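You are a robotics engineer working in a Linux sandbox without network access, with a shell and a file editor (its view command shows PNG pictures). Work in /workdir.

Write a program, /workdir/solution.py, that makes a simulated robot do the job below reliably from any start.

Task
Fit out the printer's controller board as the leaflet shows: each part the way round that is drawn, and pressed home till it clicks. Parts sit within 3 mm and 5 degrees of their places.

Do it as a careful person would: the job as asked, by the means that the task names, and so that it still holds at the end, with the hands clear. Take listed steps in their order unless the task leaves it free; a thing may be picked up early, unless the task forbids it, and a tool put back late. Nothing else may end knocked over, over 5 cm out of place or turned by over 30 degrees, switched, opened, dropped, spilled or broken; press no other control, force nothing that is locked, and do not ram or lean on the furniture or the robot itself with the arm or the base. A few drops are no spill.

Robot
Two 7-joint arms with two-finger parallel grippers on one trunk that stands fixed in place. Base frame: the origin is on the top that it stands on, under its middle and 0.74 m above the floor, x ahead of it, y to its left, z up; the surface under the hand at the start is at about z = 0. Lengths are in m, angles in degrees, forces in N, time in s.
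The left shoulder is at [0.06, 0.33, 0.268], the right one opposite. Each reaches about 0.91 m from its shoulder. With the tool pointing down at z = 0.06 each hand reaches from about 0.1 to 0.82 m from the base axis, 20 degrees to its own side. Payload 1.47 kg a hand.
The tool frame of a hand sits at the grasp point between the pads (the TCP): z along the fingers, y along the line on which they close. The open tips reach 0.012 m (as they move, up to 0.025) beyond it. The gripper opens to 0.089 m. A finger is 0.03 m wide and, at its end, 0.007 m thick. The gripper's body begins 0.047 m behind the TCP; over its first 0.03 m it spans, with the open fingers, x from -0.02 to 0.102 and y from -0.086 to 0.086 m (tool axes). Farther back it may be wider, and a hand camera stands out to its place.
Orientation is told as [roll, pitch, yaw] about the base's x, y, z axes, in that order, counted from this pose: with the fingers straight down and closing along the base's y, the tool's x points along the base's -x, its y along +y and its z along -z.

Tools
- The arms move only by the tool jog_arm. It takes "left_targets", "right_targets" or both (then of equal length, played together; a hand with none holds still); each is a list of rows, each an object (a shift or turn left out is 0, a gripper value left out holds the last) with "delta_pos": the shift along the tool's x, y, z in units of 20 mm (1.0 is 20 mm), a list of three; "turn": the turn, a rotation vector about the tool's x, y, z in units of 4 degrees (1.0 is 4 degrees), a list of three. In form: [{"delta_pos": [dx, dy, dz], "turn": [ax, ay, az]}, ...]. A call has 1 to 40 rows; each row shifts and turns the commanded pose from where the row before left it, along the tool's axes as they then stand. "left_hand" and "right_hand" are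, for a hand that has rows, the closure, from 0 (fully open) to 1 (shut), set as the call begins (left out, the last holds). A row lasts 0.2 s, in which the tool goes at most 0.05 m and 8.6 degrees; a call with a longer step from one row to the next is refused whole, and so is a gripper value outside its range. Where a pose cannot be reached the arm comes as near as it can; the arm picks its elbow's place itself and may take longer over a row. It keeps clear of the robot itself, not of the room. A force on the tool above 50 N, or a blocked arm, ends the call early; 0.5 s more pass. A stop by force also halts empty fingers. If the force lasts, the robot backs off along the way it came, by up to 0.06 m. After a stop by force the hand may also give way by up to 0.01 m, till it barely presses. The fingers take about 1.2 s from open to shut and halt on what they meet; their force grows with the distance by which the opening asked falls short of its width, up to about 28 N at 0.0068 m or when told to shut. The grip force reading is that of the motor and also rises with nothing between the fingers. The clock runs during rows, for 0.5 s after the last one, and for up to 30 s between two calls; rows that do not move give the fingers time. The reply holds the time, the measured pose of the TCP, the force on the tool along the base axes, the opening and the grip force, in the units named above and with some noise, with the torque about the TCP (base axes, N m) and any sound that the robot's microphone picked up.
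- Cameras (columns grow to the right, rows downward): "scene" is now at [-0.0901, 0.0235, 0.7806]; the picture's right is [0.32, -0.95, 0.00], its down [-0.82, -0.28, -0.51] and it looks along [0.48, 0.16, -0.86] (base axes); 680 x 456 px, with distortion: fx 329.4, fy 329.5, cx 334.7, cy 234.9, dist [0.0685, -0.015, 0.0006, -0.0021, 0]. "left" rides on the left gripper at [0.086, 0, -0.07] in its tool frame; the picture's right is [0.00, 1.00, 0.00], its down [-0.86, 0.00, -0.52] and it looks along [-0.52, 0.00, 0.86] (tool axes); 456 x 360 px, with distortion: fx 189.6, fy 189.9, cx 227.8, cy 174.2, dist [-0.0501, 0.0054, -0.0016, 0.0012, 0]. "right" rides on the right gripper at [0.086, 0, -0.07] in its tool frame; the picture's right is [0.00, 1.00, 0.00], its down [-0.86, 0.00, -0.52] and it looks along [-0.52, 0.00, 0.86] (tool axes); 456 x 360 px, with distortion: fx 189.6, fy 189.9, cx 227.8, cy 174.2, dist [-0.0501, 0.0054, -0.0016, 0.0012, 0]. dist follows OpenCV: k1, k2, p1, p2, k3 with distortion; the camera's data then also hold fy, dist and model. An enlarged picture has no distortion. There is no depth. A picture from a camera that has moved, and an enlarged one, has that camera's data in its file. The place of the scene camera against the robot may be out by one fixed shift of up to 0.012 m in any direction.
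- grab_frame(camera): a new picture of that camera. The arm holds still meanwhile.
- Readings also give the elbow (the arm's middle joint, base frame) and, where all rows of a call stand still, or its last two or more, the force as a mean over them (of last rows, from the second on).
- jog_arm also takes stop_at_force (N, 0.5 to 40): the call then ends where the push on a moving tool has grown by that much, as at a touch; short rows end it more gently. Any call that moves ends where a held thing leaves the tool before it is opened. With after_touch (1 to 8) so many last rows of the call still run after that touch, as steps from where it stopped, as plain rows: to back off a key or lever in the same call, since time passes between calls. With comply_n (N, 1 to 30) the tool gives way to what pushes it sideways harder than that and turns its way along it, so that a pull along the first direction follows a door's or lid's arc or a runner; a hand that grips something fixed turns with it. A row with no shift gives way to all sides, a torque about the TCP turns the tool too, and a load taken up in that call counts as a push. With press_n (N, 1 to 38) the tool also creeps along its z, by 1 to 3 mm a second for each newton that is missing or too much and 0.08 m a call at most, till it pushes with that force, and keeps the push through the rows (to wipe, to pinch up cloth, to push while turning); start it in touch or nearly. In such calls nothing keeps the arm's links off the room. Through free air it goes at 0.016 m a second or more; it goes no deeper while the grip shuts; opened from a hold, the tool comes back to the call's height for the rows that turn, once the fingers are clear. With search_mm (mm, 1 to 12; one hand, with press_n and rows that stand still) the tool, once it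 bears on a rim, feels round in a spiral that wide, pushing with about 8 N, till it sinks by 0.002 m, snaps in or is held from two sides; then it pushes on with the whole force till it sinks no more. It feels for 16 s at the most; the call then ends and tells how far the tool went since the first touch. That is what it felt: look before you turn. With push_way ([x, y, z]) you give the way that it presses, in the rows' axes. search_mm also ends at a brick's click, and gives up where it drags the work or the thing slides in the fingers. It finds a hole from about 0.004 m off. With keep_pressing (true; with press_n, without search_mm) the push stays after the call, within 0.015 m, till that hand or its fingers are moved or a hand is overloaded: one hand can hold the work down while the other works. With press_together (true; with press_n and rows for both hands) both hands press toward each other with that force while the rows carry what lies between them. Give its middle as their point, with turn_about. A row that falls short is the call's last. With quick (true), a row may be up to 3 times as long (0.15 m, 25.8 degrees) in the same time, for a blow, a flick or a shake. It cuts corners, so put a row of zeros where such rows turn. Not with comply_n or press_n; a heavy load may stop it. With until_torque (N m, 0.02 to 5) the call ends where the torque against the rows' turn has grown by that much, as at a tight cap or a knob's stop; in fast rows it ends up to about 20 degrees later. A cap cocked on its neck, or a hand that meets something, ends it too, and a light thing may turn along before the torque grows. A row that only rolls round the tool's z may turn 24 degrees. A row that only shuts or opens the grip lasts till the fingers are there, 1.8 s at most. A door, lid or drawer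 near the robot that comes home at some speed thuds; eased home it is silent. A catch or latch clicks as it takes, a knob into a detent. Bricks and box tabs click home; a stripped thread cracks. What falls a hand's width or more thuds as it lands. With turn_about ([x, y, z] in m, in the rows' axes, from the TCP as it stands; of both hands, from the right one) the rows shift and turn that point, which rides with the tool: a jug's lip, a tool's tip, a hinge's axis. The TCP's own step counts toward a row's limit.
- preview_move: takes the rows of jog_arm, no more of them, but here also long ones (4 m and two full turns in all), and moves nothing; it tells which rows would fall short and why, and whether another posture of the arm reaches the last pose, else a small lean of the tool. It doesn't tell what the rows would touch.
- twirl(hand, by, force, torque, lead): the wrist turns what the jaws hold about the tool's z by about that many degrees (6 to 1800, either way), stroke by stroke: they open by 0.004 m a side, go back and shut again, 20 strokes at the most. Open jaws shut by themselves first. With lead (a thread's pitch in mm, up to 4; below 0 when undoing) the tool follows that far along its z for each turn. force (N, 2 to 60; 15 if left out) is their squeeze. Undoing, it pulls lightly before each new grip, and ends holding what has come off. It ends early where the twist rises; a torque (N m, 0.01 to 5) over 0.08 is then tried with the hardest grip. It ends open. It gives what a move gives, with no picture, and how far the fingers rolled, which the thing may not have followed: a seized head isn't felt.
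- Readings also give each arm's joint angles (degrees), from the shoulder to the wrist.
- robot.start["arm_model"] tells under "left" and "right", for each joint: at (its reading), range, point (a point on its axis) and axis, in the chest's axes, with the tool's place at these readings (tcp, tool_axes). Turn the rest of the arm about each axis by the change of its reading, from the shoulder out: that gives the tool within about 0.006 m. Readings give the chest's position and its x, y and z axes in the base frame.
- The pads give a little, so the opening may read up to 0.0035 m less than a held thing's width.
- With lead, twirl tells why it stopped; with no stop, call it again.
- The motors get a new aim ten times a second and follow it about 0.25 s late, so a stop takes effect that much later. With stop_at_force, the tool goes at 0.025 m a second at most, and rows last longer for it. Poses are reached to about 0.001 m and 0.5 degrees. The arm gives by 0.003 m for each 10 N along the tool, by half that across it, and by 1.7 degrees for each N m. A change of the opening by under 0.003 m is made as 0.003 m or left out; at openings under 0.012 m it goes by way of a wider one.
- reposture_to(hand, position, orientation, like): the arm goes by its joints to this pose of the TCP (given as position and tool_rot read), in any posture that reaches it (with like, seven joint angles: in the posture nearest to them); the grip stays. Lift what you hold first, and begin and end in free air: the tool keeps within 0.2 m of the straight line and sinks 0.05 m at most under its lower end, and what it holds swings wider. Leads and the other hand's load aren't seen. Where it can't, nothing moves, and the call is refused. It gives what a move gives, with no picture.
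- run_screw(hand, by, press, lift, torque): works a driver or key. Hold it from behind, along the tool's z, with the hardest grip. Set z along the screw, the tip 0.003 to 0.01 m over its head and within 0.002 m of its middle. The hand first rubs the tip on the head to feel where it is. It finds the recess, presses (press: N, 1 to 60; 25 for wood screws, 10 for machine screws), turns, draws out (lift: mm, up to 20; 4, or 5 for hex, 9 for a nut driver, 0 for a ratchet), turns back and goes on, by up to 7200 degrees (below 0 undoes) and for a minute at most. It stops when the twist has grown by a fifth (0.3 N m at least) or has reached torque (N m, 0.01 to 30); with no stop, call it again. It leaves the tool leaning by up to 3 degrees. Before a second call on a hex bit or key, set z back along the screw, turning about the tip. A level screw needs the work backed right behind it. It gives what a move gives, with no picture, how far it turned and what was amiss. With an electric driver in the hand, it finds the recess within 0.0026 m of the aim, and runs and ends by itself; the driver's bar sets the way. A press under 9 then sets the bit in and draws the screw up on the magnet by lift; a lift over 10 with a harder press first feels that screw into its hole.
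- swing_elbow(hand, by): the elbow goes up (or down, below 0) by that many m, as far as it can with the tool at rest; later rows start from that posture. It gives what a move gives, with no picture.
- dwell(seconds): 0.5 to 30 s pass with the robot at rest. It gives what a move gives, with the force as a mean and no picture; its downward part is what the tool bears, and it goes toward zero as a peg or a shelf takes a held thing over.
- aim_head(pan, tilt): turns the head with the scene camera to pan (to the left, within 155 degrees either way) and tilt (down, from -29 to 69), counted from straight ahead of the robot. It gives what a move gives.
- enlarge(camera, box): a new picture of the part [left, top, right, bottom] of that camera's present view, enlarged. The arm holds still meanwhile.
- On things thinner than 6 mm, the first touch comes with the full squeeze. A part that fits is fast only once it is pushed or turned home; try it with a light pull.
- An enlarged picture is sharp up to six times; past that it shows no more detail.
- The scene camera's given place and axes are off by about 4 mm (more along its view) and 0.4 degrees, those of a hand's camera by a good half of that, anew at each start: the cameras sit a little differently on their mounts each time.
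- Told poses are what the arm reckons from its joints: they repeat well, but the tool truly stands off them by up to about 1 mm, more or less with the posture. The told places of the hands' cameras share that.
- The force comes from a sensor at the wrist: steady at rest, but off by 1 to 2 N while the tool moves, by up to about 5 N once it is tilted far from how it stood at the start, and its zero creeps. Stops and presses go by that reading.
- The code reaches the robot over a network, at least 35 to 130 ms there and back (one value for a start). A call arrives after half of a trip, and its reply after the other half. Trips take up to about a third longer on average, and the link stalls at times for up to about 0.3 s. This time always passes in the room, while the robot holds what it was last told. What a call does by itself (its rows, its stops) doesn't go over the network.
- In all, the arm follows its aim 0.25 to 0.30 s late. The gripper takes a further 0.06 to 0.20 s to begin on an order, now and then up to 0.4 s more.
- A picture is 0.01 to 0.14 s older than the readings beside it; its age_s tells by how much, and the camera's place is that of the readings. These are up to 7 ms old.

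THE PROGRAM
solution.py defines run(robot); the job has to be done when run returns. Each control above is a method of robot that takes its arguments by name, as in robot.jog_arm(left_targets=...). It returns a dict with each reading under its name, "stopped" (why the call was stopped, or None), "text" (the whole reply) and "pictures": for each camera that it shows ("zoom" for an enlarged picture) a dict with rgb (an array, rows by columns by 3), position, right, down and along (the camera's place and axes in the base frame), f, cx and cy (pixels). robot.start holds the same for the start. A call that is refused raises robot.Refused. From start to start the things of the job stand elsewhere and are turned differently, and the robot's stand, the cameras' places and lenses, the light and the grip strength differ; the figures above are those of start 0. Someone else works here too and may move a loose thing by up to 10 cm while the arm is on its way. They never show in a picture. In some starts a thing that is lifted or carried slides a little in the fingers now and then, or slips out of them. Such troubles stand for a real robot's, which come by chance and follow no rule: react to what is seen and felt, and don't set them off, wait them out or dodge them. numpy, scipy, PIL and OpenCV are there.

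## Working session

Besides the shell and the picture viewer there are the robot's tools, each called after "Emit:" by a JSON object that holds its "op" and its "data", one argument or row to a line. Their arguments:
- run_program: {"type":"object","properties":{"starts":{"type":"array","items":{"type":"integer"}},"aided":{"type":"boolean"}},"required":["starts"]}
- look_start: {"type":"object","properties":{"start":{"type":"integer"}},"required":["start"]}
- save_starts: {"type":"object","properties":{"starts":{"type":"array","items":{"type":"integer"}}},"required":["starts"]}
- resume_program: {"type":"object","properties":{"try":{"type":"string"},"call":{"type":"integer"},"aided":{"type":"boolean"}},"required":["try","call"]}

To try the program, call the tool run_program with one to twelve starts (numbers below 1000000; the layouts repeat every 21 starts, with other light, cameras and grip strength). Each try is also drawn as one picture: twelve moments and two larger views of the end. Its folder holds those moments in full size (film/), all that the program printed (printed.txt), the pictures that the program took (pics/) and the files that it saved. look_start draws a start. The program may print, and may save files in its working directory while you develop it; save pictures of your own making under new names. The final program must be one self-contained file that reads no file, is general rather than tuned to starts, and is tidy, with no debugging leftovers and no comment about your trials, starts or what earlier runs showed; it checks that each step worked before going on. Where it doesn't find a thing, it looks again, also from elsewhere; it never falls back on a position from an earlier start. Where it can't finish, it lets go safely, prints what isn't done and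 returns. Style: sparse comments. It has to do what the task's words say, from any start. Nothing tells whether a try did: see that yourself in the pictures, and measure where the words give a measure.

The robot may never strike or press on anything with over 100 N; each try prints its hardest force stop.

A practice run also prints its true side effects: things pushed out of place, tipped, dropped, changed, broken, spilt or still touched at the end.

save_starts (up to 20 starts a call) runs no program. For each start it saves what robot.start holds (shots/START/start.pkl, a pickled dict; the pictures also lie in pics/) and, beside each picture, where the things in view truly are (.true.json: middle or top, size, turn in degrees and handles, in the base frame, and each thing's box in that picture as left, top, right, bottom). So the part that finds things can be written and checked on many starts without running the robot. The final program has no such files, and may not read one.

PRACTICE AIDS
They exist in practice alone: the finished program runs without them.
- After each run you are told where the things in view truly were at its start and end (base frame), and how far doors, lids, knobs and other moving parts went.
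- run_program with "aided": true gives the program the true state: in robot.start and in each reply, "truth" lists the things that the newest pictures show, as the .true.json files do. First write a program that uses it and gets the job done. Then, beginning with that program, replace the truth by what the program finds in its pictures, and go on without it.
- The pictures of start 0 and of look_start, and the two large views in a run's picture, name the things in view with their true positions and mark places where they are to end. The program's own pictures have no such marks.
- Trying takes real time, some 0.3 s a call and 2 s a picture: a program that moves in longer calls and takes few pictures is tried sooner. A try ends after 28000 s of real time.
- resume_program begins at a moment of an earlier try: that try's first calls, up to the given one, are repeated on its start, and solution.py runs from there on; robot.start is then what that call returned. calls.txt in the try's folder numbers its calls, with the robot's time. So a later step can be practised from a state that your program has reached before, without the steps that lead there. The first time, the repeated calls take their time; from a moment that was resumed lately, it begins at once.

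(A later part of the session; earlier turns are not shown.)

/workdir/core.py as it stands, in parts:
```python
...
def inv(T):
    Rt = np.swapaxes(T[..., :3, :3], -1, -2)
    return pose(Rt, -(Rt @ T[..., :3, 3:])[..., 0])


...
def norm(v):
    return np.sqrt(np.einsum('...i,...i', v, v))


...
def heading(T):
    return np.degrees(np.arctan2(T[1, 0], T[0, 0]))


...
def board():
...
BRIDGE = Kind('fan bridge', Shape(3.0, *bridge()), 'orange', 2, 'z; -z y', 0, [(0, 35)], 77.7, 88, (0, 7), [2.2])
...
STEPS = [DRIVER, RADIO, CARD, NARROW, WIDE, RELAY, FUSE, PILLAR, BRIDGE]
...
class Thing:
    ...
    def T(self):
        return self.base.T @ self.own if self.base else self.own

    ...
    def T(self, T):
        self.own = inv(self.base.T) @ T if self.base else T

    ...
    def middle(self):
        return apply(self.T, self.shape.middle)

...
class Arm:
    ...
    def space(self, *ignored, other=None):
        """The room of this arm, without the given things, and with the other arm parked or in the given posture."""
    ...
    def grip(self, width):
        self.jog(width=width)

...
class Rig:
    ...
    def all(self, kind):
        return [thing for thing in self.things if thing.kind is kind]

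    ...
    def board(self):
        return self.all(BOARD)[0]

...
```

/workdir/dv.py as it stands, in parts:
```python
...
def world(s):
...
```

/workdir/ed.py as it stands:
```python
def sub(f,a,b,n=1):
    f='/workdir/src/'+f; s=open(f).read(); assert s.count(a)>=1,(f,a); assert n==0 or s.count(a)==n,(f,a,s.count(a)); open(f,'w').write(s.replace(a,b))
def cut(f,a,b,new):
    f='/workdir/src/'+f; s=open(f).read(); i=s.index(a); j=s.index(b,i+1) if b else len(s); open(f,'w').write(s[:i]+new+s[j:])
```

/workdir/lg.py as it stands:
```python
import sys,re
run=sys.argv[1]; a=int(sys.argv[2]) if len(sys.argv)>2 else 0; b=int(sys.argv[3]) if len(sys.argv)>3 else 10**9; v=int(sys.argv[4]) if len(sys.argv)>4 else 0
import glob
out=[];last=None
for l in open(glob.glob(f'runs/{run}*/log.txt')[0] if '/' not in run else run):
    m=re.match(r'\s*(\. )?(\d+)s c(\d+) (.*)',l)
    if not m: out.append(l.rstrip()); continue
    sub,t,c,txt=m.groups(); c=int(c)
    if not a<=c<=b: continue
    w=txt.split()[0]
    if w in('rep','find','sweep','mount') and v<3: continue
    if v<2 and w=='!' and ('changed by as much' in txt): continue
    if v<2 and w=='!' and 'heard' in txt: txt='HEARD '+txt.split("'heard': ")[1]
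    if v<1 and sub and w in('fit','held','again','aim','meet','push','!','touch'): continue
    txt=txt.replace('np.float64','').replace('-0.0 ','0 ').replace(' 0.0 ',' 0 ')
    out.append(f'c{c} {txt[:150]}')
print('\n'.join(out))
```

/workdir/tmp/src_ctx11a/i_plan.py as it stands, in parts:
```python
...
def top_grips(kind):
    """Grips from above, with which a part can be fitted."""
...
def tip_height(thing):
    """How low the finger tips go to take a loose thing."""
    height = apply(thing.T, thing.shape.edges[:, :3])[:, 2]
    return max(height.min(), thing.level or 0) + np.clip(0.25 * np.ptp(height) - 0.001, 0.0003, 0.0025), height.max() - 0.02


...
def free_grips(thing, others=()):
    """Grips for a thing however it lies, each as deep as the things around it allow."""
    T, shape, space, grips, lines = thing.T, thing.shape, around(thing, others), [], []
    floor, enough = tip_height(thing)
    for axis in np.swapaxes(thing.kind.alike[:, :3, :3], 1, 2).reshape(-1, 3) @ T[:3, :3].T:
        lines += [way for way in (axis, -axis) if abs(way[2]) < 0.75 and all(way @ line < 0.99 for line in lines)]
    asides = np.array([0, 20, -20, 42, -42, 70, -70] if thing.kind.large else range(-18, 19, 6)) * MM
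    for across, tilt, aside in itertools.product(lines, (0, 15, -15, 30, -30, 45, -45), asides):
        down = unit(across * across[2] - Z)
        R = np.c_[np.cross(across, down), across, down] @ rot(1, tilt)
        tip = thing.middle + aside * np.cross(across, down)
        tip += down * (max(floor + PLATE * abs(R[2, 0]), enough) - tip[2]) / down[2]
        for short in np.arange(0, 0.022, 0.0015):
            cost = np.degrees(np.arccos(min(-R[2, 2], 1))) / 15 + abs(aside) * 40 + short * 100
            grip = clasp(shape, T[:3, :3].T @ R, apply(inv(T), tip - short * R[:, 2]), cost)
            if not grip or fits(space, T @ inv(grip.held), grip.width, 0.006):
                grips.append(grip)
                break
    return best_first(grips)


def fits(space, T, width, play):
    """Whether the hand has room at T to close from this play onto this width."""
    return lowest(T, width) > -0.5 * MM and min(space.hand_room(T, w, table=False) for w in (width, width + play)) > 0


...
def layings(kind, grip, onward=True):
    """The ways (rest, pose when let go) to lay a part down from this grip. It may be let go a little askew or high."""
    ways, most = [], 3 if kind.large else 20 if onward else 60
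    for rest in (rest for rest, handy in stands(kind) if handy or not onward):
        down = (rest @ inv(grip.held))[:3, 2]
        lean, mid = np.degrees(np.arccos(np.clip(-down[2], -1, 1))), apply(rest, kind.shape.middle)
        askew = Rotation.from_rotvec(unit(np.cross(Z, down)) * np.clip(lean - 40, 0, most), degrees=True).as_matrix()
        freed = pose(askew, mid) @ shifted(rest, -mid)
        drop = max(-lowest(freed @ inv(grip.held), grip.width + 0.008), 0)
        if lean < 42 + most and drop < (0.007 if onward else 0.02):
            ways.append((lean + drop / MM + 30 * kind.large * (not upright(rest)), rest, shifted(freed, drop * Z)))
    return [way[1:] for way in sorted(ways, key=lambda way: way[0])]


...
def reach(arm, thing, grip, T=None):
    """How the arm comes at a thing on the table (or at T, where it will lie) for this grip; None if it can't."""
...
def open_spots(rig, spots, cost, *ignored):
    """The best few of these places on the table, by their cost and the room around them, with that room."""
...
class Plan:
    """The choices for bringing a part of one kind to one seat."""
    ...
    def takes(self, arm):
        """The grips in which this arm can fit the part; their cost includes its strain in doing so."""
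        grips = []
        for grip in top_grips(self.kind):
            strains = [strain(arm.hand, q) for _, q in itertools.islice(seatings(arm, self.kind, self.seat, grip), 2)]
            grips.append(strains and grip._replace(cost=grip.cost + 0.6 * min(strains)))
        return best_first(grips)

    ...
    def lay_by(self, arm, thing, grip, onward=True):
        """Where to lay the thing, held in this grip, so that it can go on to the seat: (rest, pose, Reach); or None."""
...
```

```bash
cd /workdir && cat fk.sh; cat dv.py; ls; cat t30.py | head -60
```

```text
#!/bin/sh
echo "$@" | tr ' ' '\n' | OMP_NUM_THREADS=1 xargs -P2 -I{} sh -c 'python fake.py {} 2>&1 | tail -4'
from core import *
import pickle,time
core_quiet=1
def mk(p):
    R=Rotation.from_matrix(np.array([p['right'],p['down'],p['along']]).T).as_matrix()
    return Picture(np.ascontiguousarray(p['rgb']),p['f'],(p['cx'],p['cy']),pose(R,p['position']),{},np.zeros((0,4)))
def draw(pic,items,centre=None,half=0.022,size=330,text=None):
    if centre is None: centre=apply(items[0][1],items[0][0].middle)
    c=pic.project(centre); k=size/(2*half/pic.pixel(centre))
    M=np.array([[k,0,size/2-k*c[0]],[0,k,size/2-k*c[1]]])
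    im=cv2.warpAffine(np.ascontiguousarray(pic.rgb[...,::-1]),M,(size,size),flags=cv2.INTER_CUBIC)
    for sh,T in items:
        pts,uv,n,l=pic.outline(sh,T); ok=pic.shows(pts)
        for p in uv[ok]*k+M[:,2]: cv2.circle(im,tuple(np.round(p*16).astype(int)),12,(255,0,255),-1,cv2.LINE_AA,4)
    if text: cv2.putText(im,text,(3,14),0,0.45,(0,255,255),1,cv2.LINE_AA)
    return im
def sheet(ims,name,cols=4):
    ims=list(ims)
    while len(ims)%cols: ims.append(np.zeros_like(ims[0]))
    cv2.imwrite(name,np.vstack([np.hstack(ims[i:i+cols]) for i in range(0,len(ims),cols)]),[1,90])
def survey(s):
    o=pickle.load(open(f'runs/012_start{s}/o.pkl','rb'))
    seen={}
    for r in o:
        for t in r['truth']: seen[(t['name'],tuple(t['centre']))]=t
    pic=stitch([mk(r['pictures']['zoom']) for r in o[1:10]])
    pic.balls=np.vstack([np.array(FOOT+MAST[:4])*MM]+[b for h in HANDS for b in (column_balls(h),arm_balls(h,np.array([-105,0,0,105,0,75,0.])))])
    return pic,list(seen.values())
KINDS={k.name:k for k in STEPS+[BOARD,HOLDER,LEAFLET]}
NM={'motor driver':'driver','blue fuse':'fuse','yellow relay':'relay','radio module':'radio','memory card':'card','controller board':'board'}
import glob,json,core
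def unkeep(f):
    d=pickle.load(open(f,'rb'))
    bl={i:((getattr(getattr(core,n),'shape',BARE_HOLDER) if isinstance(n,str) else fingers(n)),T) for i,(n,T) in enumerate(d['blockers'])}
    return Picture(cv2.imdecode(d['rgb'],1),d['f'],d['centre'],d['T'],bl,d['balls']),d
def truth(s):
    th={}
    for f in glob.glob(f'shots/{s%21}/pics/*.true.json'):
        for t in json.load(open(f))['things']: th[(t['name'],tuple(t['centre']))]=dict(t,name=NM.get(t['name'],t['name']))
    return list(th.values())
def overview(s):
    f=sorted(glob.glob(f'runs/*_start{s}/k*_overview.pkl'))
    return unkeep(f[-1])[0] if f else survey(s)[0]
class FakeRig(Rig):
    def __init__(self): self.things=[]; self.lost=[]

class FakeRobot:
    def __init__(self,s): self.start=pickle.load(open(f'shots/{s%21}/start.pkl','rb'))
def world(s):
    rig=Rig(FakeRobot(s)); rig.things=[Thing(KINDS[n],T) for n,T in pickle.load(open(f'tmp/world{s}.pkl','rb'))]
    tr=truth(s); off=[x for x in tr if x['name']=='board'][0]['centre']-rig.all(BOARD)[0].middle
    pic=overview(s); pic.blockers={t:(t.shape,t.T) for t in rig.things}; rig.bare=bare_places(rig,pic)
    for t in rig.things:
        t.T=shifted(t.T,off*(1,1,0)); r=min(t.kind.rests+[CARD_SLOT]*(t.kind is CARD),key=lambda r:norm(r[2,:3]-t.T[2,:3])); t.T[2,3]=r[2,3]
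    for x in tr:
        K=KINDS.get(x['name'])
        if K and missing(rig,K) and not any(norm((t.middle-x['centre'])[:2])<0.025 for t in rig.things): rig.things.append(Thing(K,flat(*x['centre'][:2],x['yaw'])@K.usual[0]))
    for a in rig.arms: setq(a,PARK)
    return rig
def setq(a,q):
    T=forward(a.hand,q); a.rig.read.update({a.hand+'_joint angles':q,a.hand+'_position':T[:3,3],a.hand+'_tool_rot':Rotation.from_matrix(T[:3,:3]@DOWN).as_euler('xyz',degrees=True),a.hand+'_width':0.03})
import os
if 'SHOW' not in os.environ: core.show=core.keep=lambda *a,**k:None
os.environ.setdefault('LOG','tmp/dv.log')
ba.py
ba2.py
build.py
core.py
devhead.py
dv.py
ed.py
fake.py
fk.sh
kin.py
lg.py
lib0.py
mosaic.py
pics
rect.py
runs
shots
showtrue.py
sk.py
solution.py
src
st.py
st2.py
st3.py
start0
survey.py
t1.py
t10.py
t11.py
t12.py
t13.py
t14.py
t15.py
t16.py
t17.py
t18.py
t19.py
t2.py
t20.py
t21.py
t22.py
t23.py
t24.py
t25.py
t26.py
t27.py
t28.py
t3.py
t30.py
t31.py
t4.py
t40.py
t41.py
t42.py
t43.py
t44.py
t45.py
t46.py
t5.py
t6.py
t7.py
t8.py
t9.py
tmp
vs.py
x1.py
x10.py
x11.py
x12.py
x2.py
x3.py
x4.py
x5.py
x7.py
x8.py
x9.py
import sys,warnings
from dv import *
rig=world(int(sys.argv[1]) if len(sys.argv)>1 else 3)
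for a in rig.arms: a.aim=a.T
rig.extent=rig.area
spot=open_spots(rig,rig.bare,0.15*norm(rig.bare-0.36*X))[0][0]; print(spot)
def tell(rig,K,th):
    t0=time.time(); plan=Plan(rig,K,K.seats[0])
    try:
        way=plan.last_pick(th) if K.large or not th.astray else None; r='direct'
        if not way:
            _,way=plan.pick([th])
            if not way: d=dragging(rig,th); return ("DRAG %s"%np.round(diff(d[1][0],d[1][-1])) if d else "NONE")+" %.0fs"%(time.time()-t0)
            f=plan.lay_by(way.arm,th,way.grip); r='lay'
            if not f: f=plan.lay_by(way.arm,th,way.grip,False); r='LAY'
            R,T,w=f or (np.eye(4)*0,np.eye(4)*0,0); r+=' up=%s %.0f->%.0f'%(np.round(R[2,:3]).astype(int),np.degrees(np.arccos(-(th.T@inv(way.grip.held))[2,2].clip(-1,1))),np.degrees(np.arccos(-(T@inv(way.grip.held))[2,2].clip(-1,1))))
        r+=' w%.1f c%.1f d%.1f'%(way.grip.width*1000,way.grip.cost,depth(th,way.grip)*1000)
    except Trouble as e: r='NONE(%d)'%len(free_grips(th,rig.things))
    return r+' %.0fs'%(time.time()-t0)
if __name__=='__main__':
  for K in STEPS[::-1]:
    if K.large: old=rig.all(K)[0]; rig.things.remove(old)
    for rest in K.rests:
        out=[]
        for yaw in (20,140,260):
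            th=Thing(K,flat(*(old.middle if K.large else spot)[:2],yaw)@rest); rig.things.append(th)
            out.append(tell(rig,K,th)); rig.things.remove(th)
        print(K.name,np.round(rest[2,:3]).astype(int),len(low_grips(th)),len(free_grips(th)),out,flush=True)
```

```bash
cd /workdir && ls runs/027_start2 | head -30; ls runs/027_start2/pics | wc -l; cat build.py
```

```text
calls.txt
film
film.png
k0021_overview.pkl
k0026_pick_driver.pkl
k0030_held_driver.pkl
k0041_search.pkl
k0044_examine_driver.pkl
k0048_examine_driver.pkl
k0051_board.pkl
k0054_pick_driver.pkl
k0059_held_driver.pkl
k0061_held_driver.pkl
k0069_pick_driver.pkl
k0073_held_driver.pkl
k0075_held_driver.pkl
k0078_meet_driver.pkl
k0080_take_driver.pkl
k0085_held_driver.pkl
k0088_held_driver.pkl
k0089_board.pkl
k0091_held_driver.pkl
k0091_seat_driver.pkl
k0094_seat_driver.pkl
k0110_pick_radio.pkl
k0114_held_radio.pkl
k0127_search.pkl
k0130_examine_radio.pkl
k0134_examine_radio.pkl
k0137_board.pkl
192
import glob,sys,re
src=''.join(open(f).read() for f in sorted(glob.glob('/workdir/src/*.py')))
dev=open('/workdir/devhead.py').read()
open('/workdir/core.py','w').write(src+dev)
if len(sys.argv)>1:
    if sys.argv[1]=='final':
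        out=''.join(l for l in src.splitlines(True) if not l.rstrip().endswith('#D'))
    else:
        out=src+dev+''.join(open(f).read() for f in sys.argv[1:] if f!='dev')
    open('/workdir/solution.py','w').write(out)
```

```bash
cd /workdir && python build.py && time ./fk.sh 1 2; cat fake.py | head -80
```

```text
2 driv 49/2 driv 52/1 driv 46/1 driv 74/3 driv 70/3 radi 26/1 card 34/1 narr 50/2 narr 52/2 wide 67/4 rela 48/2 fuse 53/3 fuse 50/2 pill 31/2 pill 30/2 fan  4/26!there is no way to take up a fan bridge T 736 lay 3 trouble 17 follow 0 zmax 0.21 bent 0
1 driv 50/2 driv 47/1 driv 67/2 driv 70/2 driv 71/3 radi 32/1 card 32/1 narr 49/1 narr 46/1 wide 77/4 rela 51/2 fuse 45/2 fuse 67/4 pill 31/10 pill 31/2 fan  4/22!there is no way to take up a fan bridge T 767 lay 5 trouble 17 follow 1 zmax 0.21 bent 0
import os,sys
s=int(sys.argv[1]); os.environ['LOG']=f'tmp/fake{s}.log'; open(os.environ['LOG'],'w')
from dv import *
import core,traceback
rig=world(s); rig.unseen=np.zeros((0,3))
for t in rig.all(CARD): t.rebase(rig.all(HOLDER)[0]); t.vague=True
for a in rig.arms: a.aim=a.T
rig.extent=rig.area
HI=[]
class R:
    class Refused(Exception): pass
    start=rig.robot.start; t=0
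    def out(self,**k): return dict(stopped=None,t=self.t,**k)
    def jog_arm(self,**k):
        for a in rig.arms:
            rows=k.get(a.hand+'_targets')
            if not rows: continue
            assert 1<=len(rows)<=40,len(rows)
            T=a.aim; path=[]; w=a.width; stop=None
            for r in rows:
                d=np.array(r.get('delta_pos',[0,0,0]))*.02; v=np.array(r.get('turn',[0,0,0]))*4
                assert norm(d)<=.05 and norm(v)<=8.6,(d,v)
                T=T@pose(Rotation.from_rotvec(v,degrees=True).as_matrix(),d); path.append(T)
                if 'stop_at_force' in k and a.load:
                    P=T@a.load.own; K=a.load.kind; f=(inv(rig.board.T)@P)[:3,3]; off=min(norm((f-S[:3,3])[:2]) for S in K.seats)
                    under=(K.seats[0][2,3]+(K.travel if off>.002 else .0002)-f[2]) if off<.01 else -apply(P,corners(K.shape.lo,K.shape.hi))[:,2].min()
                    if under>0: path[-1]=shifted(T,under*Z); stop='line'; break
            qs=follow(a.hand,a.q,path)
            if qs is None: note('FOLLOW FAILS'); qs=[a.q]
            setq(a,qs[-1]); c=k.get(a.hand+'_hand')
            if c is not None: w=OPEN*(1-c) if c<1 else core._D.pop('expect',0.0)
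            rig.read[a.hand+'_width']=w; self.t+=.6+.2*len(rows)+(.6 if c==1 else 0)
        return dict(stopped=stop,t=self.t)
    def reposture_to(self,hand,position,orientation,like):
        if rig.arms[HANDS.index(hand)].load: HI.append((position[2],np.array(like)))
        a=rig.arms[HANDS.index(hand)]; w=a.width; self.t+=.85+np.abs(a.q-like).max()/45
        setq(a,np.array(like)); rig.read[hand+'_width']=w; return self.out()
    def enlarge(self,camera,box):
        self.t+=.1; return self.out(pictures=dict(zoom=dict(rig.lenses[camera])))
    def aim_head(self,**k): return self.out()
rig.robot=R()
sh=core.shut
def shut(arm,thing,grip): core._D['expect']=grip.width; sh(arm,thing,grip)
def push(arm,*a): arm.rig.clicks+=arm.load.kind is not PILLAR; return 0
def fu(rig,pic,thing,radius): thing.vague=False; return True
def rc(rig,card):
    arm=vantage(rig,card.middle,0.2,heading(card.T)+np.array([90,65,115,-90,-65,-115])); assert arm; card.vague=False
core.shut,core.push,core.follow_up,core.read_card=shut,push,fu,rc
core.sharpen=lambda *a,**k:1.0; core.check_load=lambda *a:False; core.shake_in=lambda p,t,b:t.T; core.keep=core.show=lambda *a,**k:None; core.bare=lambda p:0
out=[]
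for kind in STEPS:
    for seat in kind.seats:
        t0,c0=time.process_time(),rig.robot.t
        try: fill(rig,kind,seat); ok=''
        except Trouble as e: ok='!'+str(e); finish(rig)
        out.append(f'{kind.name[:4]} {rig.robot.t-c0:.0f}/{time.process_time()-t0:.0f}{ok}')
finish(rig)
L=open(os.environ['LOG']).read()
print(s,' '.join(out),'T',int(rig.robot.t),'lay',L.count(' lay '),'trouble',L.count('TROUBLE'),'follow',L.count('FOLLOW'),'zmax %.2f'%max(h[0] for h in HI),'bent',sum(h[1][5]<0 or abs(h[1][4])>130 for h in HI))
real	1m2.822s
user	1m57.469s
sys	0m1.155s
```

```bash
cd /workdir && cat > t50.py <<'E'
from dv import *
import sys
for s in map(int,sys.argv[1:]):
    rig=world(s)
    for a in rig.arms: a.aim=a.T
    rig.extent=rig.area
    th=rig.all(BRIDGE)[0]; rig.things=[t for t in rig.things if t.kind not in STEPS or t is th]
    plan=Plan(rig,BRIDGE,BRIDGE.seats[0])
    print(s,th.middle.round(3),round(heading(th.T)),'board',rig.board.middle.round(3),round(heading(rig.board.T)))
    for arm in rig.arms:
        print(arm.hand,'takes',[(round(g.cost,1),round(g.width*1000)) for g in plan.takes(arm)],'reach',[bool(reach(arm,th,g)) for g in top_grips(BRIDGE)], 'fits',[fits(arm.space(th),th.T@inv(g.held),g.width,0) for g in top_grips(BRIDGE)])
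    fg=free_grips(th,rig.things); print(len(fg),'layings',sum(bool(layings(BRIDGE,g)) for g in fg),[sum(bool(reach(arm,th,g)) for g in fg[:20]) for arm in rig.arms])
    print(len(rig.bare),[(p.round(2),round(r,3)) for p,r in open_spots(rig,rig.bare,0.15*norm(rig.bare-0.36*X),th)][:5],th.shape.radius)
E
OMP_NUM_THREADS=1 python t50.py 1 2; diff <(sed -n '/^class Plan/,$p' tmp/src_ctx9/i_plan.py) <(sed -n '/^class Plan/,$p' src/i_plan.py)
```

```text
1 [ 0.882 -0.126  0.009] 101 board [0.525 0.075 0.043] -84
left takes [(np.float64(1.6), 46), (np.float64(1.6), 46)] reach [False, False] fits [np.True_, np.True_]
right takes [(np.float64(1.9), 46), (np.float64(1.9), 46)] reach [False, False] fits [np.True_, np.True_]
65 layings 63 [0, 0]
813 [(array([0.36, 0.1 , 0.  ]), np.float64(0.103)), (array([0.3 , 0.11, 0.  ]), np.float64(0.117)), (array([0.22, 0.07, 0.  ]), np.float64(0.092)), (array([0.36, 0.16, 0.  ]), np.float64(0.098)), (array([ 0.26, -0.14,  0.  ]), np.float64(0.095))] 0.10202422861752006
2 [0.855 0.043 0.009] 76 board [0.565 0.089 0.043] 93
left takes [(np.float64(1.5), 46), (np.float64(1.5), 46)] reach [False, False] fits [np.True_, np.True_]
right takes [(np.float64(1.8), 46), (np.float64(1.8), 46)] reach [False, False] fits [np.True_, np.True_]
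67 layings 65 [0, 0]
785 [(array([0.36, 0.11, 0.  ]), np.float64(0.097)), (array([0.3, 0.1, 0. ]), np.float64(0.082)), (array([ 0.43, -0.1 ,  0.  ]), np.float64(0.083)), (array([ 0.3 , -0.14,  0.  ]), np.float64(0.113)), (array([0.42, 0.14, 0.  ]), np.float64(0.085))] 0.10202422861752006
16,17c16,18
<     def last_pick(self, thing, T):
<         """The best pick of the thing at T from which it gets to the seat without being put down again."""
---
>     def last_pick(self, thing, laid=None):
>         """The best pick of the thing, as it lies or will be laid, from which it gets to the seat without being put down."""
>         T = thing.T if laid is None else laid
22,23c23,24
<                        for grip in table_grips(Thing(self.kind, T), low=True) for arm in self.rig.arms if self.takes(arm.other)]
<         for way in self.ranked(thing, options, T):
---
>                        for grip in low_grips(Thing(self.kind, T)) for arm in self.rig.arms if self.takes(arm.other)]
>         for way in self.ranked(thing, options, laid):
28c29
<     def ranked(self, thing, options, T, most=8):
---
>     def ranked(self, thing, options, T=None, most=8):
34c35
<         """Where to lay the thing, held in this grip, so that it can go on to the seat: (pose, Reach); or None."""
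---
>         """Where to lay the thing, held in this grip, so that it can go on to the seat: (rest, pose, Reach); or None."""
43c44
<                     return turn @ freed, way
---
>                     return turn @ rest, turn @ freed, way
49c50
<             way = self.last_pick(thing, thing.T)
---
>             way = self.last_pick(thing) if self.kind.large or not thing.astray else None
51a53
>         grips = functools.lru_cache(lambda thing: free_grips(thing, self.rig.things))
53,54c55,56
<             options = [(arm, grip) for grip in table_grips(thing) if layings(self.kind, grip, onward) for arm in self.rig.arms]
<             for way in self.ranked(thing, options, thing.T):
---
>             options = [(arm, grip) for grip in grips(thing) if layings(self.kind, grip, onward) for arm in self.rig.arms]
>             for way in self.ranked(thing, options):
57c59
<         raise Trouble(f'there is no way to take up a {self.kind.name}')
---
>         return things[0], None
```

```bash
cd /workdir && cat >> t50.py <<'E'
    for arm in rig.arms:
        for g in fg:
            w=reach(arm,th,g)
            if w: print(arm.hand,round(g.cost,1),(th.T@inv(g.held))[:3,2].round(2),g.width,len(layings(BRIDGE,g)),bool(plan.lay_by(arm,th,g)),bool(plan.lay_by(arm,th,g,False)))
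E
OMP_NUM_THREADS=1 python t50.py 1 2 | cut -c1-150; grep -n -A22 "^def table_grips" tmp/src_ctx9/i_plan.py;  grep -n -A14 "^def layings" tmp/src_ctx9/i_plan.py; grep -h "way fan" runs/025_start[12]/log.txt runs/02[0-4]_start[12]/log.txt
```

```text
1 [ 0.882 -0.126  0.009] 101 board [0.525 0.075 0.043] -84
left takes [(np.float64(1.6), 46), (np.float64(1.6), 46)] reach [False, False] fits [np.True_, np.True_]
right takes [(np.float64(1.9), 46), (np.float64(1.9), 46)] reach [False, False] fits [np.True_, np.True_]
65 layings 63 [0, 0]
813 [(array([0.36, 0.1 , 0.  ]), np.float64(0.103)), (array([0.3 , 0.11, 0.  ]), np.float64(0.117)), (array([0.22, 0.07, 0.  ]), np.float64(0.092)), (
2 [0.855 0.043 0.009] 76 board [0.565 0.089 0.043] 93
left takes [(np.float64(1.5), 46), (np.float64(1.5), 46)] reach [False, False] fits [np.True_, np.True_]
right takes [(np.float64(1.8), 46), (np.float64(1.8), 46)] reach [False, False] fits [np.True_, np.True_]
67 layings 65 [0, 0]
785 [(array([0.36, 0.11, 0.  ]), np.float64(0.097)), (array([0.3, 0.1, 0. ]), np.float64(0.082)), (array([ 0.43, -0.1 ,  0.  ]), np.float64(0.083)), (
53:def table_grips(thing, low=False):
54-    """Grips for a thing as it lies; the low ones leave its top free for the other hand."""
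55-    T, kind, grips = thing.T, thing.kind, []
56-    level = T[:3, np.argmin(np.abs(T[2, :3]))]
57-    height = apply(T, corners(kind.shape.lo, kind.shape.hi))[:, 2]
58-    floor = max(height.min(), 0) + np.clip(0.25 * np.ptp(height) - 0.001, 0.0003, 0.0025)
59-    yaws = np.degrees(np.arctan2(level[1], level[0])) + np.arange(0, 360, 30 if kind is PILLAR and upright(T) else 90)
60-    for yaw, tilt in itertools.product(yaws, (0,) if low else (0, 15, -15, 30, -30, 45, -45)):
61-        R = rot(2, yaw) @ DOWN @ rot(1, tilt)
62-        own = T[:3, :3].T @ R
63-        if kind is CARD and upright(T) and abs(own[1, 1]) < 0.5 or low and abs(own[2, 0]) < 0.9:
64-            continue
65-        for aside in (0,) if low else np.arange(-18, 19, 6) * MM:
66-            tip = thing.middle + aside * rot(2, yaw)[:, 0]
67-            if low:
68-                tip += T[:3, 2] * (kind.waist - PLATE - kind.shape.middle[2])
69-            tip[2] = max(floor + PLATE * abs(R[2, 0]), height.max() - 0.02)
70-            grips.append(clasp(kind.shape, own, apply(inv(T), tip), abs(tilt) / 15 + abs(aside) * 40))
71-        for knob in () if low else kind.knobs:
72-            grips.append(clasp(kind.shape, own, knob + PLATE * abs(R[2, 0]) * Z, abs(tilt) / 15 + 2))
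73-    return best_first(grips)
74-
75-
87:def layings(kind, grip, onward=True):
88-    """The ways (rest, pose when let go) to lay a part down from this grip. It may be let go a little askew or high."""
89-    ways = []
90-    for rest in (rest for rest, handy in stands(kind) if handy or not onward):
91-        down = (rest @ inv(grip.held))[:3, 2]
92-        lean, mid = np.degrees(np.arccos(np.clip(-down[2], -1, 1))), apply(rest, kind.shape.middle)
93-        askew = Rotation.from_rotvec(unit(np.cross(Z, down)) * np.clip(lean - 40, 0, 20), degrees=True).as_matrix()
94-        freed = pose(askew, mid) @ shifted(rest, -mid)
95-        drop = max(-lowest(freed @ inv(grip.held), grip.width + 0.008), 0)
96-        if lean < 62 and drop < 0.007:
97-            ways.append((lean + drop / MM, rest, shifted(freed, drop * Z)))
98-    return [way[1:] for way in sorted(ways, key=lambda way: way[0])]
99-
100-
101-def approach(space, T, width, rise, table=True, way=None):
434s c287 way fan bridge [882.1 -125.3 8.6] right open 51.70 39.70 tilt 45.00
445s c294 way fan bridge [885.8 -125.8 9.0] right open 51.71 39.71 tilt 45.00
454s c306 way fan bridge [873.8 -34.0 8.9] right open 51.70 39.70 tilt 45.00
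482s c322 way fan bridge [310.9 200.6 11.3] left open 58.00 46.00 tilt 4.70
507s c343 way fan bridge [312.1 198.1 9.2] left open 58.00 46.00 tilt 0.10
406s c269 way fan bridge [854.4 43.4 8.7] left open 51.70 39.70 tilt 30.00
429s c284 way fan bridge [325.2 169.9 9.0] left open 58.00 46.00 tilt 0.14
```

```bash
cd /workdir && python - <<'E'
from ed import *
sub('i_plan.py',"""        tip = thing.middle + aside * np.cross(across, down)
""","""        tip = thing.middle + aside * (T[:3, 0] if large else np.cross(across, down))
""")
sub('i_plan.py',"""            if not grip or fits(space, T @ inv(grip.held), grip.width, 0.006):
""","""            if fits(space, T @ inv(grip.held), grip.width, 0.006) if grip else not large:
""")
sub('i_plan.py',"""    floor, enough = tip_height(thing)
    for axis""","""    (floor, enough), large = tip_height(thing), thing.kind.large
    for axis""")
sub('i_plan.py',"-70] if thing.kind.large else","-70] if large else")
sub('i_plan.py',"lean < 42 + most","lean < 43 + most")
E
python build.py; OMP_NUM_THREADS=1 python t50.py 1 2 | cut -c1-150; python lg.py runs/027_start3/log.txt 36 86 1 | cut -c1-200 | uniq
```

```text
1 [ 0.882 -0.126  0.009] 101 board [0.525 0.075 0.043] -84
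left takes [(np.float64(1.6), 46), (np.float64(1.6), 46)] reach [False, False] fits [np.True_, np.True_]
right takes [(np.float64(1.9), 46), (np.float64(1.9), 46)] reach [False, False] fits [np.True_, np.True_]
128 layings 128 [0, 0]
813 [(array([0.36, 0.1 , 0.  ]), np.float64(0.103)), (array([0.3 , 0.11, 0.  ]), np.float64(0.117)), (array([0.22, 0.07, 0.  ]), np.float64(0.092)), (
right 4.6 [ 0.69  0.14 -0.71] 0.03749444444444444 2 True True
right 5.5 [ 0.69  0.14 -0.71] 0.0397 2 True True
2 [0.855 0.043 0.009] 76 board [0.565 0.089 0.043] 93
left takes [(np.float64(1.5), 46), (np.float64(1.5), 46)] reach [False, False] fits [np.True_, np.True_]
right takes [(np.float64(1.8), 46), (np.float64(1.8), 46)] reach [False, False] fits [np.True_, np.True_]
132 layings 132 [0, 0]
785 [(array([0.36, 0.11, 0.  ]), np.float64(0.097)), (array([0.3, 0.1, 0. ]), np.float64(0.082)), (array([ 0.43, -0.1 ,  0.  ]), np.float64(0.083)), (
left 3.3 [ 0.49 -0.12 -0.87] 0.03749444444444444 2 True True
left 3.3 [ 0.49 -0.12 -0.87] 0.03749444444444444 2 True True
left 4.1 [ 0.49 -0.12 -0.87] 0.0397 2 True True
left 4.1 [ 0.49 -0.12 -0.87] 0.0397 2 True True
left 4.4 [ 0.69 -0.17 -0.71] 0.03749444444444444 2 True True
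left 4.6 [ 0.69 -0.17 -0.71] 0.03749444444444444 2 True True
left 5.1 [ 0.69 -0.17 -0.71] 0.0397 2 True True
left 5.5 [ 0.69 -0.17 -0.71] 0.0397 2 True True
c36 HEARD 'thud'}
c37 TROUBLE the card was dropped for the test
c38 search card [293.1 257.3 0.0] 36
c46 again board [1.81, 1.83, 0.87, 0.76] 0.98 [-0.1 -0.5 -0.1 -0.1 0 0.4]
c46 suspects card (0.26, [328, 73, 14]) (0.19, [347, 224, 52]) (0.16, [732, 341, 20]) (0.14, [531, 409, 17])
c53 examine card 0.32 [328.0 73.5 16.1] up [0 0 -1.0] level None buried 0.00 []
c53 way card [328.0 73.5 16.1] left open 36.00 24.00 tilt 30.00
c56 again card [1.6] 1.00 [0.1 -0.5 1.3 0 0 0.0]
c58 fit card 0.90 [-0.1 -0.3 -0.2 0.3 -0.7 -0.1]
c60 shut left card 23.90 for 24.00 F [28.2] [0.1 0.4 -0.1] [0.6 -0.4 -0.2 -0.2 0.1 0.1]
c63 held card stayed 2.41 1.00 slid 2.39 [0.2 0.1 -0.2 0.1 0.8 -0.0]
c63 fit card 0.85 [0.1 0 0 0.6 -0.5 0.0]
c63 lay card [185.7 0.7 9.6] up [0 -0.9 -0.3] tool -0.77
c66 held card stayed 2.41 1.00 slid 2.38 [0.3 0 -0.2 0 0.4 0.0]
c66 fit card 0.84 [0 0 0 -0.4 0.4 0.1]
c70 way card [175.0 -10.0 1.1] right open 36.00 24.00 tilt 0.00
c75 again card [2.07, 2.07] 1.00 [-0.5 0.7 -1.7 0 -0.2 -0.0]
c75 again radio [0.75, 0.77] 0.68 [0.7 1.6 0.3 -0.1 0 -1.7]
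c77 fit card 0.78 [-0.1 -0.1 -0.1 -0.1 0.1 -0.2]
c79 touch [-0.2 -0.1 0.9 -0.1 0 -0.1] -0.18 [-0.1 0.4 0.2]
c81 shut right card 0.00 for 24.00 F [21.4] [-0.1 1.0 2.6] [-0.2 0 -1.0 0 0.0 -0.1]
c81 TROUBLE the fingers did not close on the card
c82 ! jog_arm stopped in row 3 (right hand): the held thing left the tool; the commanded pose is now the measured one {}
c83 while withdrawing stopped in row 3 (right hand): the held thing left the tool; the commanded pose is now the measured one
c83 TROUBLE there is no way to take up a card
c84 TROUBLE there is no way to take up a card
c85 TROUBLE there is no way to take up a card
c85 GIVEUP there is no way to take up a card
```

```bash
cd /workdir && python lg.py runs/027_start5/log.txt 172 339 1 | grep -vE "held|again|search|fit card" | cut -c1-170 | uniq; echo; python lg.py runs/027_start11/log.txt 222 343 1 | grep -vE "held|again|search|fit card" | cut -c1-170 | uniq
```

```text
c172 TROUBLE the card was dropped for the test
c181 suspects card (0.32, [208, 358, 1]) (0.21, [66, 430, 12]) (0.21, [262, 205, 52]) (0.21, [301, 200, 54])
c188 refused l [16.1 -12.1 2.2 40.1 0.7 149.9 31.4] [25.8 -17.3 -10.6 70.0 37.2 100.3 -5.5]
c189 refused l [15.6 -12.8 -3.3 36.5 28.1 144.7 0.9] [26.1 -19.9 -17.8 78.0 68.6 80.2 -38.7]
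c190 refused l [16.5 -6.3 -19.0 46.3 61.6 146.0 19.1] [32.6 -15.7 -31.2 84.5 88.8 80.5 -25.8]
c191 refused l [23.7 -10.6 -24.7 64.8 75.5 113.7 -2.9] [34.0 -18.1 -32.8 96.4 99.2 59.6 -40.6]
c196 examine card 0.33 [209.0 359.0 1.1] up [0.0 -1.0 0.0] level 0.00 buried 0.00 [('memory card', [0.21, 0.359, 0.001], 90)]
c196 way card [209.0 359.0 1.1] right open 36.00 24.00 tilt 0.00
c207 touch [0.1 -0.7 1.2 -0.2 0 -0.1] 0.00 [-0.2 0.3 1.3]
c209 shut right card 0.00 for 24.00 F [22.7] [-0.2 1.2 2.0] [-0.2 -0.7 -0.5 -0.2 0 -0.2]
c209 TROUBLE the fingers did not close on the card
c211 way card [209.9 359.1 1.7] left open 36.00 24.00 tilt 0.00
c215 refused l [14.6 2.9 -2.3 52.3 -31.5 112.9 -63.0] [53.1 17.7 -54.1 66.0 -58.8 73.9 -13.6]
c216 refused l [-5.4 0.8 -22.3 47.4 -48.4 130.3 0.7] [48.3 21.3 -57.0 59.8 -79.2 85.1 10.9]
c217 refused l [0.5 1.4 -15.3 76.1 -28.4 141.0 -13.9] [47.9 29.2 -68.9 90.2 -78.7 78.6 22.9]
c225 touch [0.4 -0.7 0.8 0 0 -0.1] -0.02 [-0.1 -0.4 0.2]
c227 shut left card 0.00 for 24.00 F [22.4] [-0.2 -0.2 2.8] [0.3 -0.9 -0.9 0.1 0 -0.1]
c227 TROUBLE the fingers did not close on the card
c230 ! jog_arm None {'right hand out of reach, approached as far as the arm can': 'row 1 (row 1: the arm is stretched; short by 0.014 m and 0 degrees)'}
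c230 TROUBLE the card has to be looked at anew
c232 ! jog_arm None {'right hand out of reach, approached as far as the arm can': 'row 1 (row 1: the arm is stretched; short by 0.02 m and 0 degrees)'}
c233 refused l [61.3 35.1 -85.0 120.6 -89.0 1.6 82.8] [40.8 12.5 -43.1 80.2 -44.9 75.1 84.8]
c247 suspects card (0.33, [53, 591, 12]) (0.3, [85, 545, 10]) (0.29, [126, 486, 12]) (0.28, [209, 358, 1])
c249 refused l [19.5 -11.8 0.2 39.8 0.2 150.2 84.8] [-10.4 -22.2 1.8 85.9 55.5 93.2 91.4]
c255 examine card 0.17 [58.2 611.8 27.9] up [0.0 0.3 1.0] level None buried 0.00 []
c255 way card [58.2 611.8 27.9] left open 36.00 24.00 tilt 15.02
c257 TROUBLE the card is not where it was
c270 suspects card (0.25, [64, 792, 11]) (0.22, [-29, 724, 14]) (0.22, [289, 673, 1]) (0.21, [-182, 587, 19])
c270 examine card 0 [64.8 792.2 12.2] up [-1.0 0.2 -0.0] level None buried 0.00 []
c270 examine card 0 [-29.1 724.8 15.5] up [0.1 0.5 -0.8] level None buried 0.00 []
c282 way card [201.3 579.3 1.1] left open 36.00 24.00 tilt 0.00
c285 way card [179.3 563.3 1.1] left open 36.00 24.00 tilt 0.00
c288 way card [157.6 550.3 1.1] left open 36.00 24.00 tilt 0.00
c292 way card [155.2 542.1 1.1] left open 36.00 24.00 tilt 0.00
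c295 way card [173.7 566.7 1.1] left open 36.00 24.00 tilt 0.00
c298 way card [172.8 554.4 1.1] left open 36.00 24.00 tilt 0.00
c302 way card [158.3 543.0 1.1] left open 36.00 24.00 tilt 0.00
c305 way card [139.5 519.9 1.1] left open 36.00 24.00 tilt 0.00
c310 way card [114.5 510.2 1.1] left open 36.00 24.00 tilt 0.00
c317 way card [139.0 529.3 1.1] left open 36.00 24.00 tilt 0.00
c320 way card [128.3 504.2 1.1] left open 36.00 24.00 tilt 0.00
c323 way card [103.4 487.2 1.1] left open 36.00 24.00 tilt 0.00
c326 way card [96.2 477.5 1.1] left open 36.00 24.00 tilt 0.00
c328 TROUBLE the card is not where it was
c339 suspects card (0.39, [-146, 705, 16]) (0.34, [-170, 470, 17]) (0.28, [209, 358, 1]) (0.26, [-192, 461, 11])
c339 examine card 0 [-146.6 705.1 17.8] up [0.2 0 1.0] level None buried 0.00 []
c339 examine card 0 [-170.8 471.0 19.8] up [-0.5 0 -0.9] level None buried 0.00 []
c339 TROUBLE there is no way to take up a card
c339 GIVEUP there is no way to take up a card

c222 TROUBLE the card was dropped for the test
c224 ! jog_arm None {'right hand out of reach, approached as far as the arm can': 'row 1 (row 1: the arm is stretched; short by 0.013 m and 0 degrees)'}
c232 suspects card (0.26, [336, 434, 52]) (0.25, [311, 465, 68]) (0.22, [318, 507, 50]) (0.19, [186, 231, 17])
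c238 examine card 0.04 [359.2 409.3 46.3] up [0 0.5 0.9] level None buried 0.22 []
c244 examine card 0.11 [323.2 452.6 54.3] up [0.4 0.8 -0.4] level None buried 0.13 []
c244 way card [323.2 452.6 54.3] left open 31.00 24.00 tilt 21.30
c247 fit board 0.90 [0.1 0 -0.1 0 0 0.0]
c248 way card [322.8 450.5 54.2] left open 36.00 24.00 tilt 25.85
c250 fit board 0.82 [0.0 0 0.1 0 0.0 0.0]
c251 TROUBLE the card can not be taken up from here
c253 ! jog_arm None {'right hand out of reach, approached as far as the arm can': 'row 1 (row 1: the arm is stretched; short by 0.02 m and 0 degrees)'}
c253 way card [323.5 449.7 54.1] left open 36.00 24.00 tilt 21.30
c255 fit board 0.79 [0 0 0.0 0 0 -0.0]
c260 shut left card 0.00 for 24.00 F [22.5] [0.0 0.6 1.6] [0.2 -0.2 0 0.1 -0.3 0.0]
c260 TROUBLE the fingers did not close on the card
c262 ! jog_arm None {'right hand out of reach, approached as far as the arm can': 'row 1 (row 1: the arm is stretched; short by 0.02 m and 0 degrees)'}
c262 TROUBLE the card has to be looked at anew
c264 ! jog_arm None {'right hand out of reach, approached as far as the arm can': 'row 1 (row 1: the arm is stretched; short by 0.02 m and 0 degrees)'}
c272 suspects card (0.41, [207, 574, 14]) (0.33, [442, 390, 83]) (0.33, [435, 383, 81]) (0.3, [363, 419, 69])
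c279 examine card 0.45 [209.9 573.6 16.0] up [0 0 -1.0] level None buried 0.00 []
c279 way card [209.9 573.6 16.0] left open 14.14 2.14 tilt 0.14
c285 shut left card 2.00 for 2.14 F [24.5] [-0.5 0.2 0.1] [0.1 -0.4 -0.3 0 -0.4 -0.1]
c288 lay card [314.7 -40.0 22.5] up [0 0.6 -0.8] tool -0.77
c297 way card [325.0 -40.0 1.1] right open 36.00 24.00 tilt 0.00
c307 touch [0.3 -0.2 1.7 0 0 0.1] -0.85 [0.5 -0.3 0.1]
c309 shut right card 24.00 for 24.00 F [27.4] [0.4 -0.4 -0.3] [0.5 -0.3 -0.1 0 0 0.1]
c319 meet [-0.7 1.5 -0.4 1.2 -0.2 -0.1]
c321 shut left card 2.00 for 2.12 F [23.7] [-1.0 0.1 0.1] [-0.6 -0.4 0.8 0.1 0 -0.0]
c328 fit board 0.85 [0.1 -0.1 0 0 0 -0.0]
c330 fit board 0.82 [-0.3 0 0.2 0 0 -0.1]
c332 rim card left -0.39
c333 fit board 0.82 [0.2 0.1 0 0.0 0 -0.0]
c334 aim [-0.1 -0.4 -0.2 0.3 -0.1 0.1]
c335 lower True 7.40 [0.2 0.8 0.5]
c336 push 9 [1.6 2.4 6.3] -0.40 0
c337 push 12 [0.5 0.3 9.0] -1.40 0
c338 lower False 5.80 [0.0 -0.1 10.4]
c338 lowered card -8.30 of 12.30 [-0.6 -0.5 0 0.1 0 0.0] [0.0 -0.1 10.4] 0
c339 HEARD 'snap'}
c339 push 17 [4.3 0.6 7.5] -3.90 1
c343 FITTED card [('memory card', [0.41, 0.413, 0.058], 136.0, 1)] [410.8 412.5 58.2] 135.39
c343 == fuse 0 real 2403
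c343 way fuse [227.2 330.1 2.2] right open 30.50 18.50 tilt 0.00
```

```bash
cd /workdir && for r in 020 021 022 023 024 025 027; do for f in runs/${r}_start*/log.txt; do [ -f $f ] && echo -n "$(echo $f | sed 's/runs.//;s/.log.txt//;s/_start/s/'):$(grep -c 'slipped out' $f)/$(grep -c ' shut ' $f) "; done; echo; done; grep -h -B12 "slipped out" runs/02[3-5]_start*/log.txt | grep -E "shut|slipped| ! " | cut -c1-140 | tail -60
```

```text
020s14:0/0 020s5:0/0 020s8:0/0 

022s5:0/0 
023s0:2/34 023s1:0/24 023s10:1/24 023s15:0/12 023s16:0/37 023s17:1/31 023s18:2/16 023s2:1/15 023s3:1/25 023s5:0/34 023s7:2/13 023s9:0/16 
024s0:0/2 024s1:0/2 024s10:0/3 024s16:0/2 024s17:0/2 024s18:0/1 024s2:0/1 024s5:0/2 024s7:0/1 024s9:0/1 
025s0:1/11 025s1:1/13 025s10:1/12 025s11:0/11 025s12:0/12 025s13:0/10 025s15:0/10 025s18:1/11 025s2:0/11 025s4:2/12 025s7:3/18 025s9:0/10 
027s0:0/1 027s1:2/15 027s11:1/19 027s12:0/11 027s13:0/12 027s16:0/15 027s19:1/20 027s2:0/11 027s3:0/12 027s5:0/15 027s6:0/12 027s9:3/16 
    . 861s c548 ! reposture_to stopped (right hand): the held thing left the tool; the commanded pose is now the measured one {'heard': 'thu
861s c548 TROUBLE the relay slipped out of the fingers
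876s c562 shut right relay 22.80 for 23.00 F [27.8] [-2.0 -0.7 0.1] [-0.4 0.1 0.2 0.1 -0.0 -0.2]
    . 881s c565 ! reposture_to stopped (right hand): the held thing left the tool; the commanded pose is now the measured one {'heard': 'thu
881s c565 TROUBLE the relay slipped out of the fingers
579s c412 shut right narrow terminal 16.40 for 16.14 F [27.7] [0.0 0.3 0.2] [-0.1 -0.1 -0.5 -0.0 -0.0 -0.1]
    . 584s c415 ! reposture_to stopped (right hand): the held thing left the tool; the commanded pose is now the measured one {'heard': 'thu
584s c415 TROUBLE the narrow terminal slipped out of the fingers
317s c212 shut left driver 20.50 for 20.40 F [27.9] [0.1 0.0 0.3] [0.2 -0.1 0.1 -0.2 -0.0 -0.2]
    . 321s c215 ! reposture_to stopped (left hand): the held thing left the tool; the commanded pose is now the measured one {}
321s c215 TROUBLE the driver slipped out of the fingers
203s c125 shut left driver 12.80 for 13.00 F [28.3] [-0.2 -0.1 0.7] [-0.7 -0.2 0.0 0.2 -0.1 0.1]
    . 205s c126 ! jog_arm stopped in row 6 (left hand): the held thing left the tool; the commanded pose is now the measured one {}
205s c126 TROUBLE the driver slipped out of the fingers
    . 853s c573 ! jog_arm stopped in row 7 (left hand): the force on the tool changed by as much as was asked; the commanded pose now li {}
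    . 865s c581 ! reposture_to stopped (left hand): the held thing left the tool; the commanded pose is now the measured one {'heard': 'thud
865s c581 TROUBLE the radio slipped out of the fingers
390s c262 shut left radio 15.00 for 14.60 F [27.9] [-0.4 -0.2 -0.6] [0.2 -0.3 -0.5 -0.2 -0.0 -0.1]
    . 394s c265 ! reposture_to stopped (left hand): the held thing left the tool; the commanded pose is now the measured one {}
394s c265 TROUBLE the radio slipped out of the fingers
198s c124 shut left driver 20.00 for 20.40 F [27.9] [-0.1 -0.1 0.3] [0.2 0.2 -0.5 0.1 -0.2 -0.2]
    . 200s c125 ! jog_arm stopped in row 7 (left hand): the held thing left the tool; the commanded pose is now the measured one {}
200s c125 TROUBLE the driver slipped out of the fingers
    . 112s c66 ! jog_arm None {'heard': 'snap'}
124s c75 shut left driver 19.90 for 20.40 F [28.3] [0.3 -0.1 0.1] [0.5 -0.3 0.5 0.1 0.1 0.0]
    . 126s c76 ! jog_arm stopped in row 5 (left hand): the held thing left the tool; the commanded pose is now the measured one {}
126s c76 TROUBLE the driver slipped out of the fingers
    . 544s c379 ! jog_arm stopped in row 9 (right hand): the force on the tool changed by as much as was asked; the commanded pose now l {}
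    . 552s c386 ! jog_arm stopped in row 4 (right hand): the held thing left the tool; the commanded pose is now the measured one {'heard': 
552s c386 while withdrawing the radio slipped out of the fingers
518s c322 shut left fan bridge 45.60 for 46.00 F [27.2] [0.1 0.2 0.9] [-0.1 -0.1 0.2 -0.0 0.0 0.1]
    . 532s c329 ! reposture_to stopped (left hand): the held thing left the tool; the commanded pose is now the measured one {}
532s c329 TROUBLE the fan bridge slipped out of the fingers
500s c333 shut left fan bridge 45.50 for 46.00 F [27.0] [0.4 0.3 0.0] [-0.2 -0.2 0.5 -0.3 -0.2 0.1]
    . 502s c334 ! jog_arm stopped in row 6 (left hand): the held thing left the tool; the commanded pose is now the measured one {}
    . 502s c335 ! jog_arm None {'right hand out of reach, approached as far as the arm can': 'row 1 (row 1: the arm is stretched; short by 0
502s c335 while withdrawing the fan bridge slipped out of the fingers
308s c205 shut left pillar 14.70 for 14.99 F [27.4] [0.4 -0.5 0.4] [-0.2 -0.5 0.1 0.2 0.1 0.2]
    . 315s c209 ! reposture_to None {'heard': 'thud'}
    . 315s c210 ! reposture_to stopped (left hand): the held thing left the tool; the commanded pose is now the measured one {}
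315s c210 TROUBLE the pillar slipped out of the fingers
152s c88 shut right relay 22.70 for 23.01 F [28.1] [0.0 0.6 0.5] [-0.0 -0.3 0.6 0.1 0.2 0.1]
    . 154s c89 ! jog_arm stopped in row 6 (right hand): the held thing left the tool; the commanded pose is now the measured one {'heard': '
154s c89 TROUBLE the relay slipped out of the fingers
124s c71 shut right relay 23.10 for 23.01 F [28.4] [-0.1 -0.2 -0.3] [-0.6 -0.3 -0.3 -0.0 0.3 -0.3]
    . 129s c74 ! reposture_to stopped (right hand): the held thing left the tool; the commanded pose is now the measured one {'heard': 'thud
129s c74 TROUBLE the relay slipped out of the fingers
241s c154 shut left fuse 5.60 for 5.30 F [27.1] [0.0 -0.9 -0.9] [0.5 0.0 0.0 0.0 -0.1 -0.4]
    . 250s c159 ! reposture_to stopped (left hand): the held thing left the tool; the commanded pose is now the measured one {}
250s c159 TROUBLE the fuse slipped out of the fingers
    . 261s c166 ! jog_arm stopped in row 8 (right hand): the force on the tool changed by as much as was asked; the commanded pose now l {}
264s c168 shut right fuse 18.50 for 18.50 F [27.5] [-0.1 0.2 0.3] [-0.4 -0.7 0.2 -0.1 0.1 0.1]
    . 268s c171 ! reposture_to stopped (right hand): the held thing left the tool; the commanded pose is now the measured one {'heard': 'thu
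268s c171 TROUBLE the fuse slipped out of the fingers
344s c224 shut right fuse 5.30 for 5.30 F [27.2] [0.1 0.1 0.4] [-0.1 0.0 0.4 0.1 -0.0 -0.0]
    . 353s c230 ! reposture_to stopped (right hand): the held thing left the tool; the commanded pose is now the measured one {'heard': 'thu
353s c230 TROUBLE the fuse slipped out of the fingers
644s c449 shut left fan bridge 45.50 for 46.00 F [27.6] [-0.3 -0.2 1.9] [0.2 -0.1 -0.5 0.1 -0.1 -0.1]
    . 649s c452 ! reposture_to stopped (left hand): the held thing left the tool; the commanded pose is now the measured one {'heard': 'thud
649s c452 TROUBLE the fan bridge slipped out of the fingers
```

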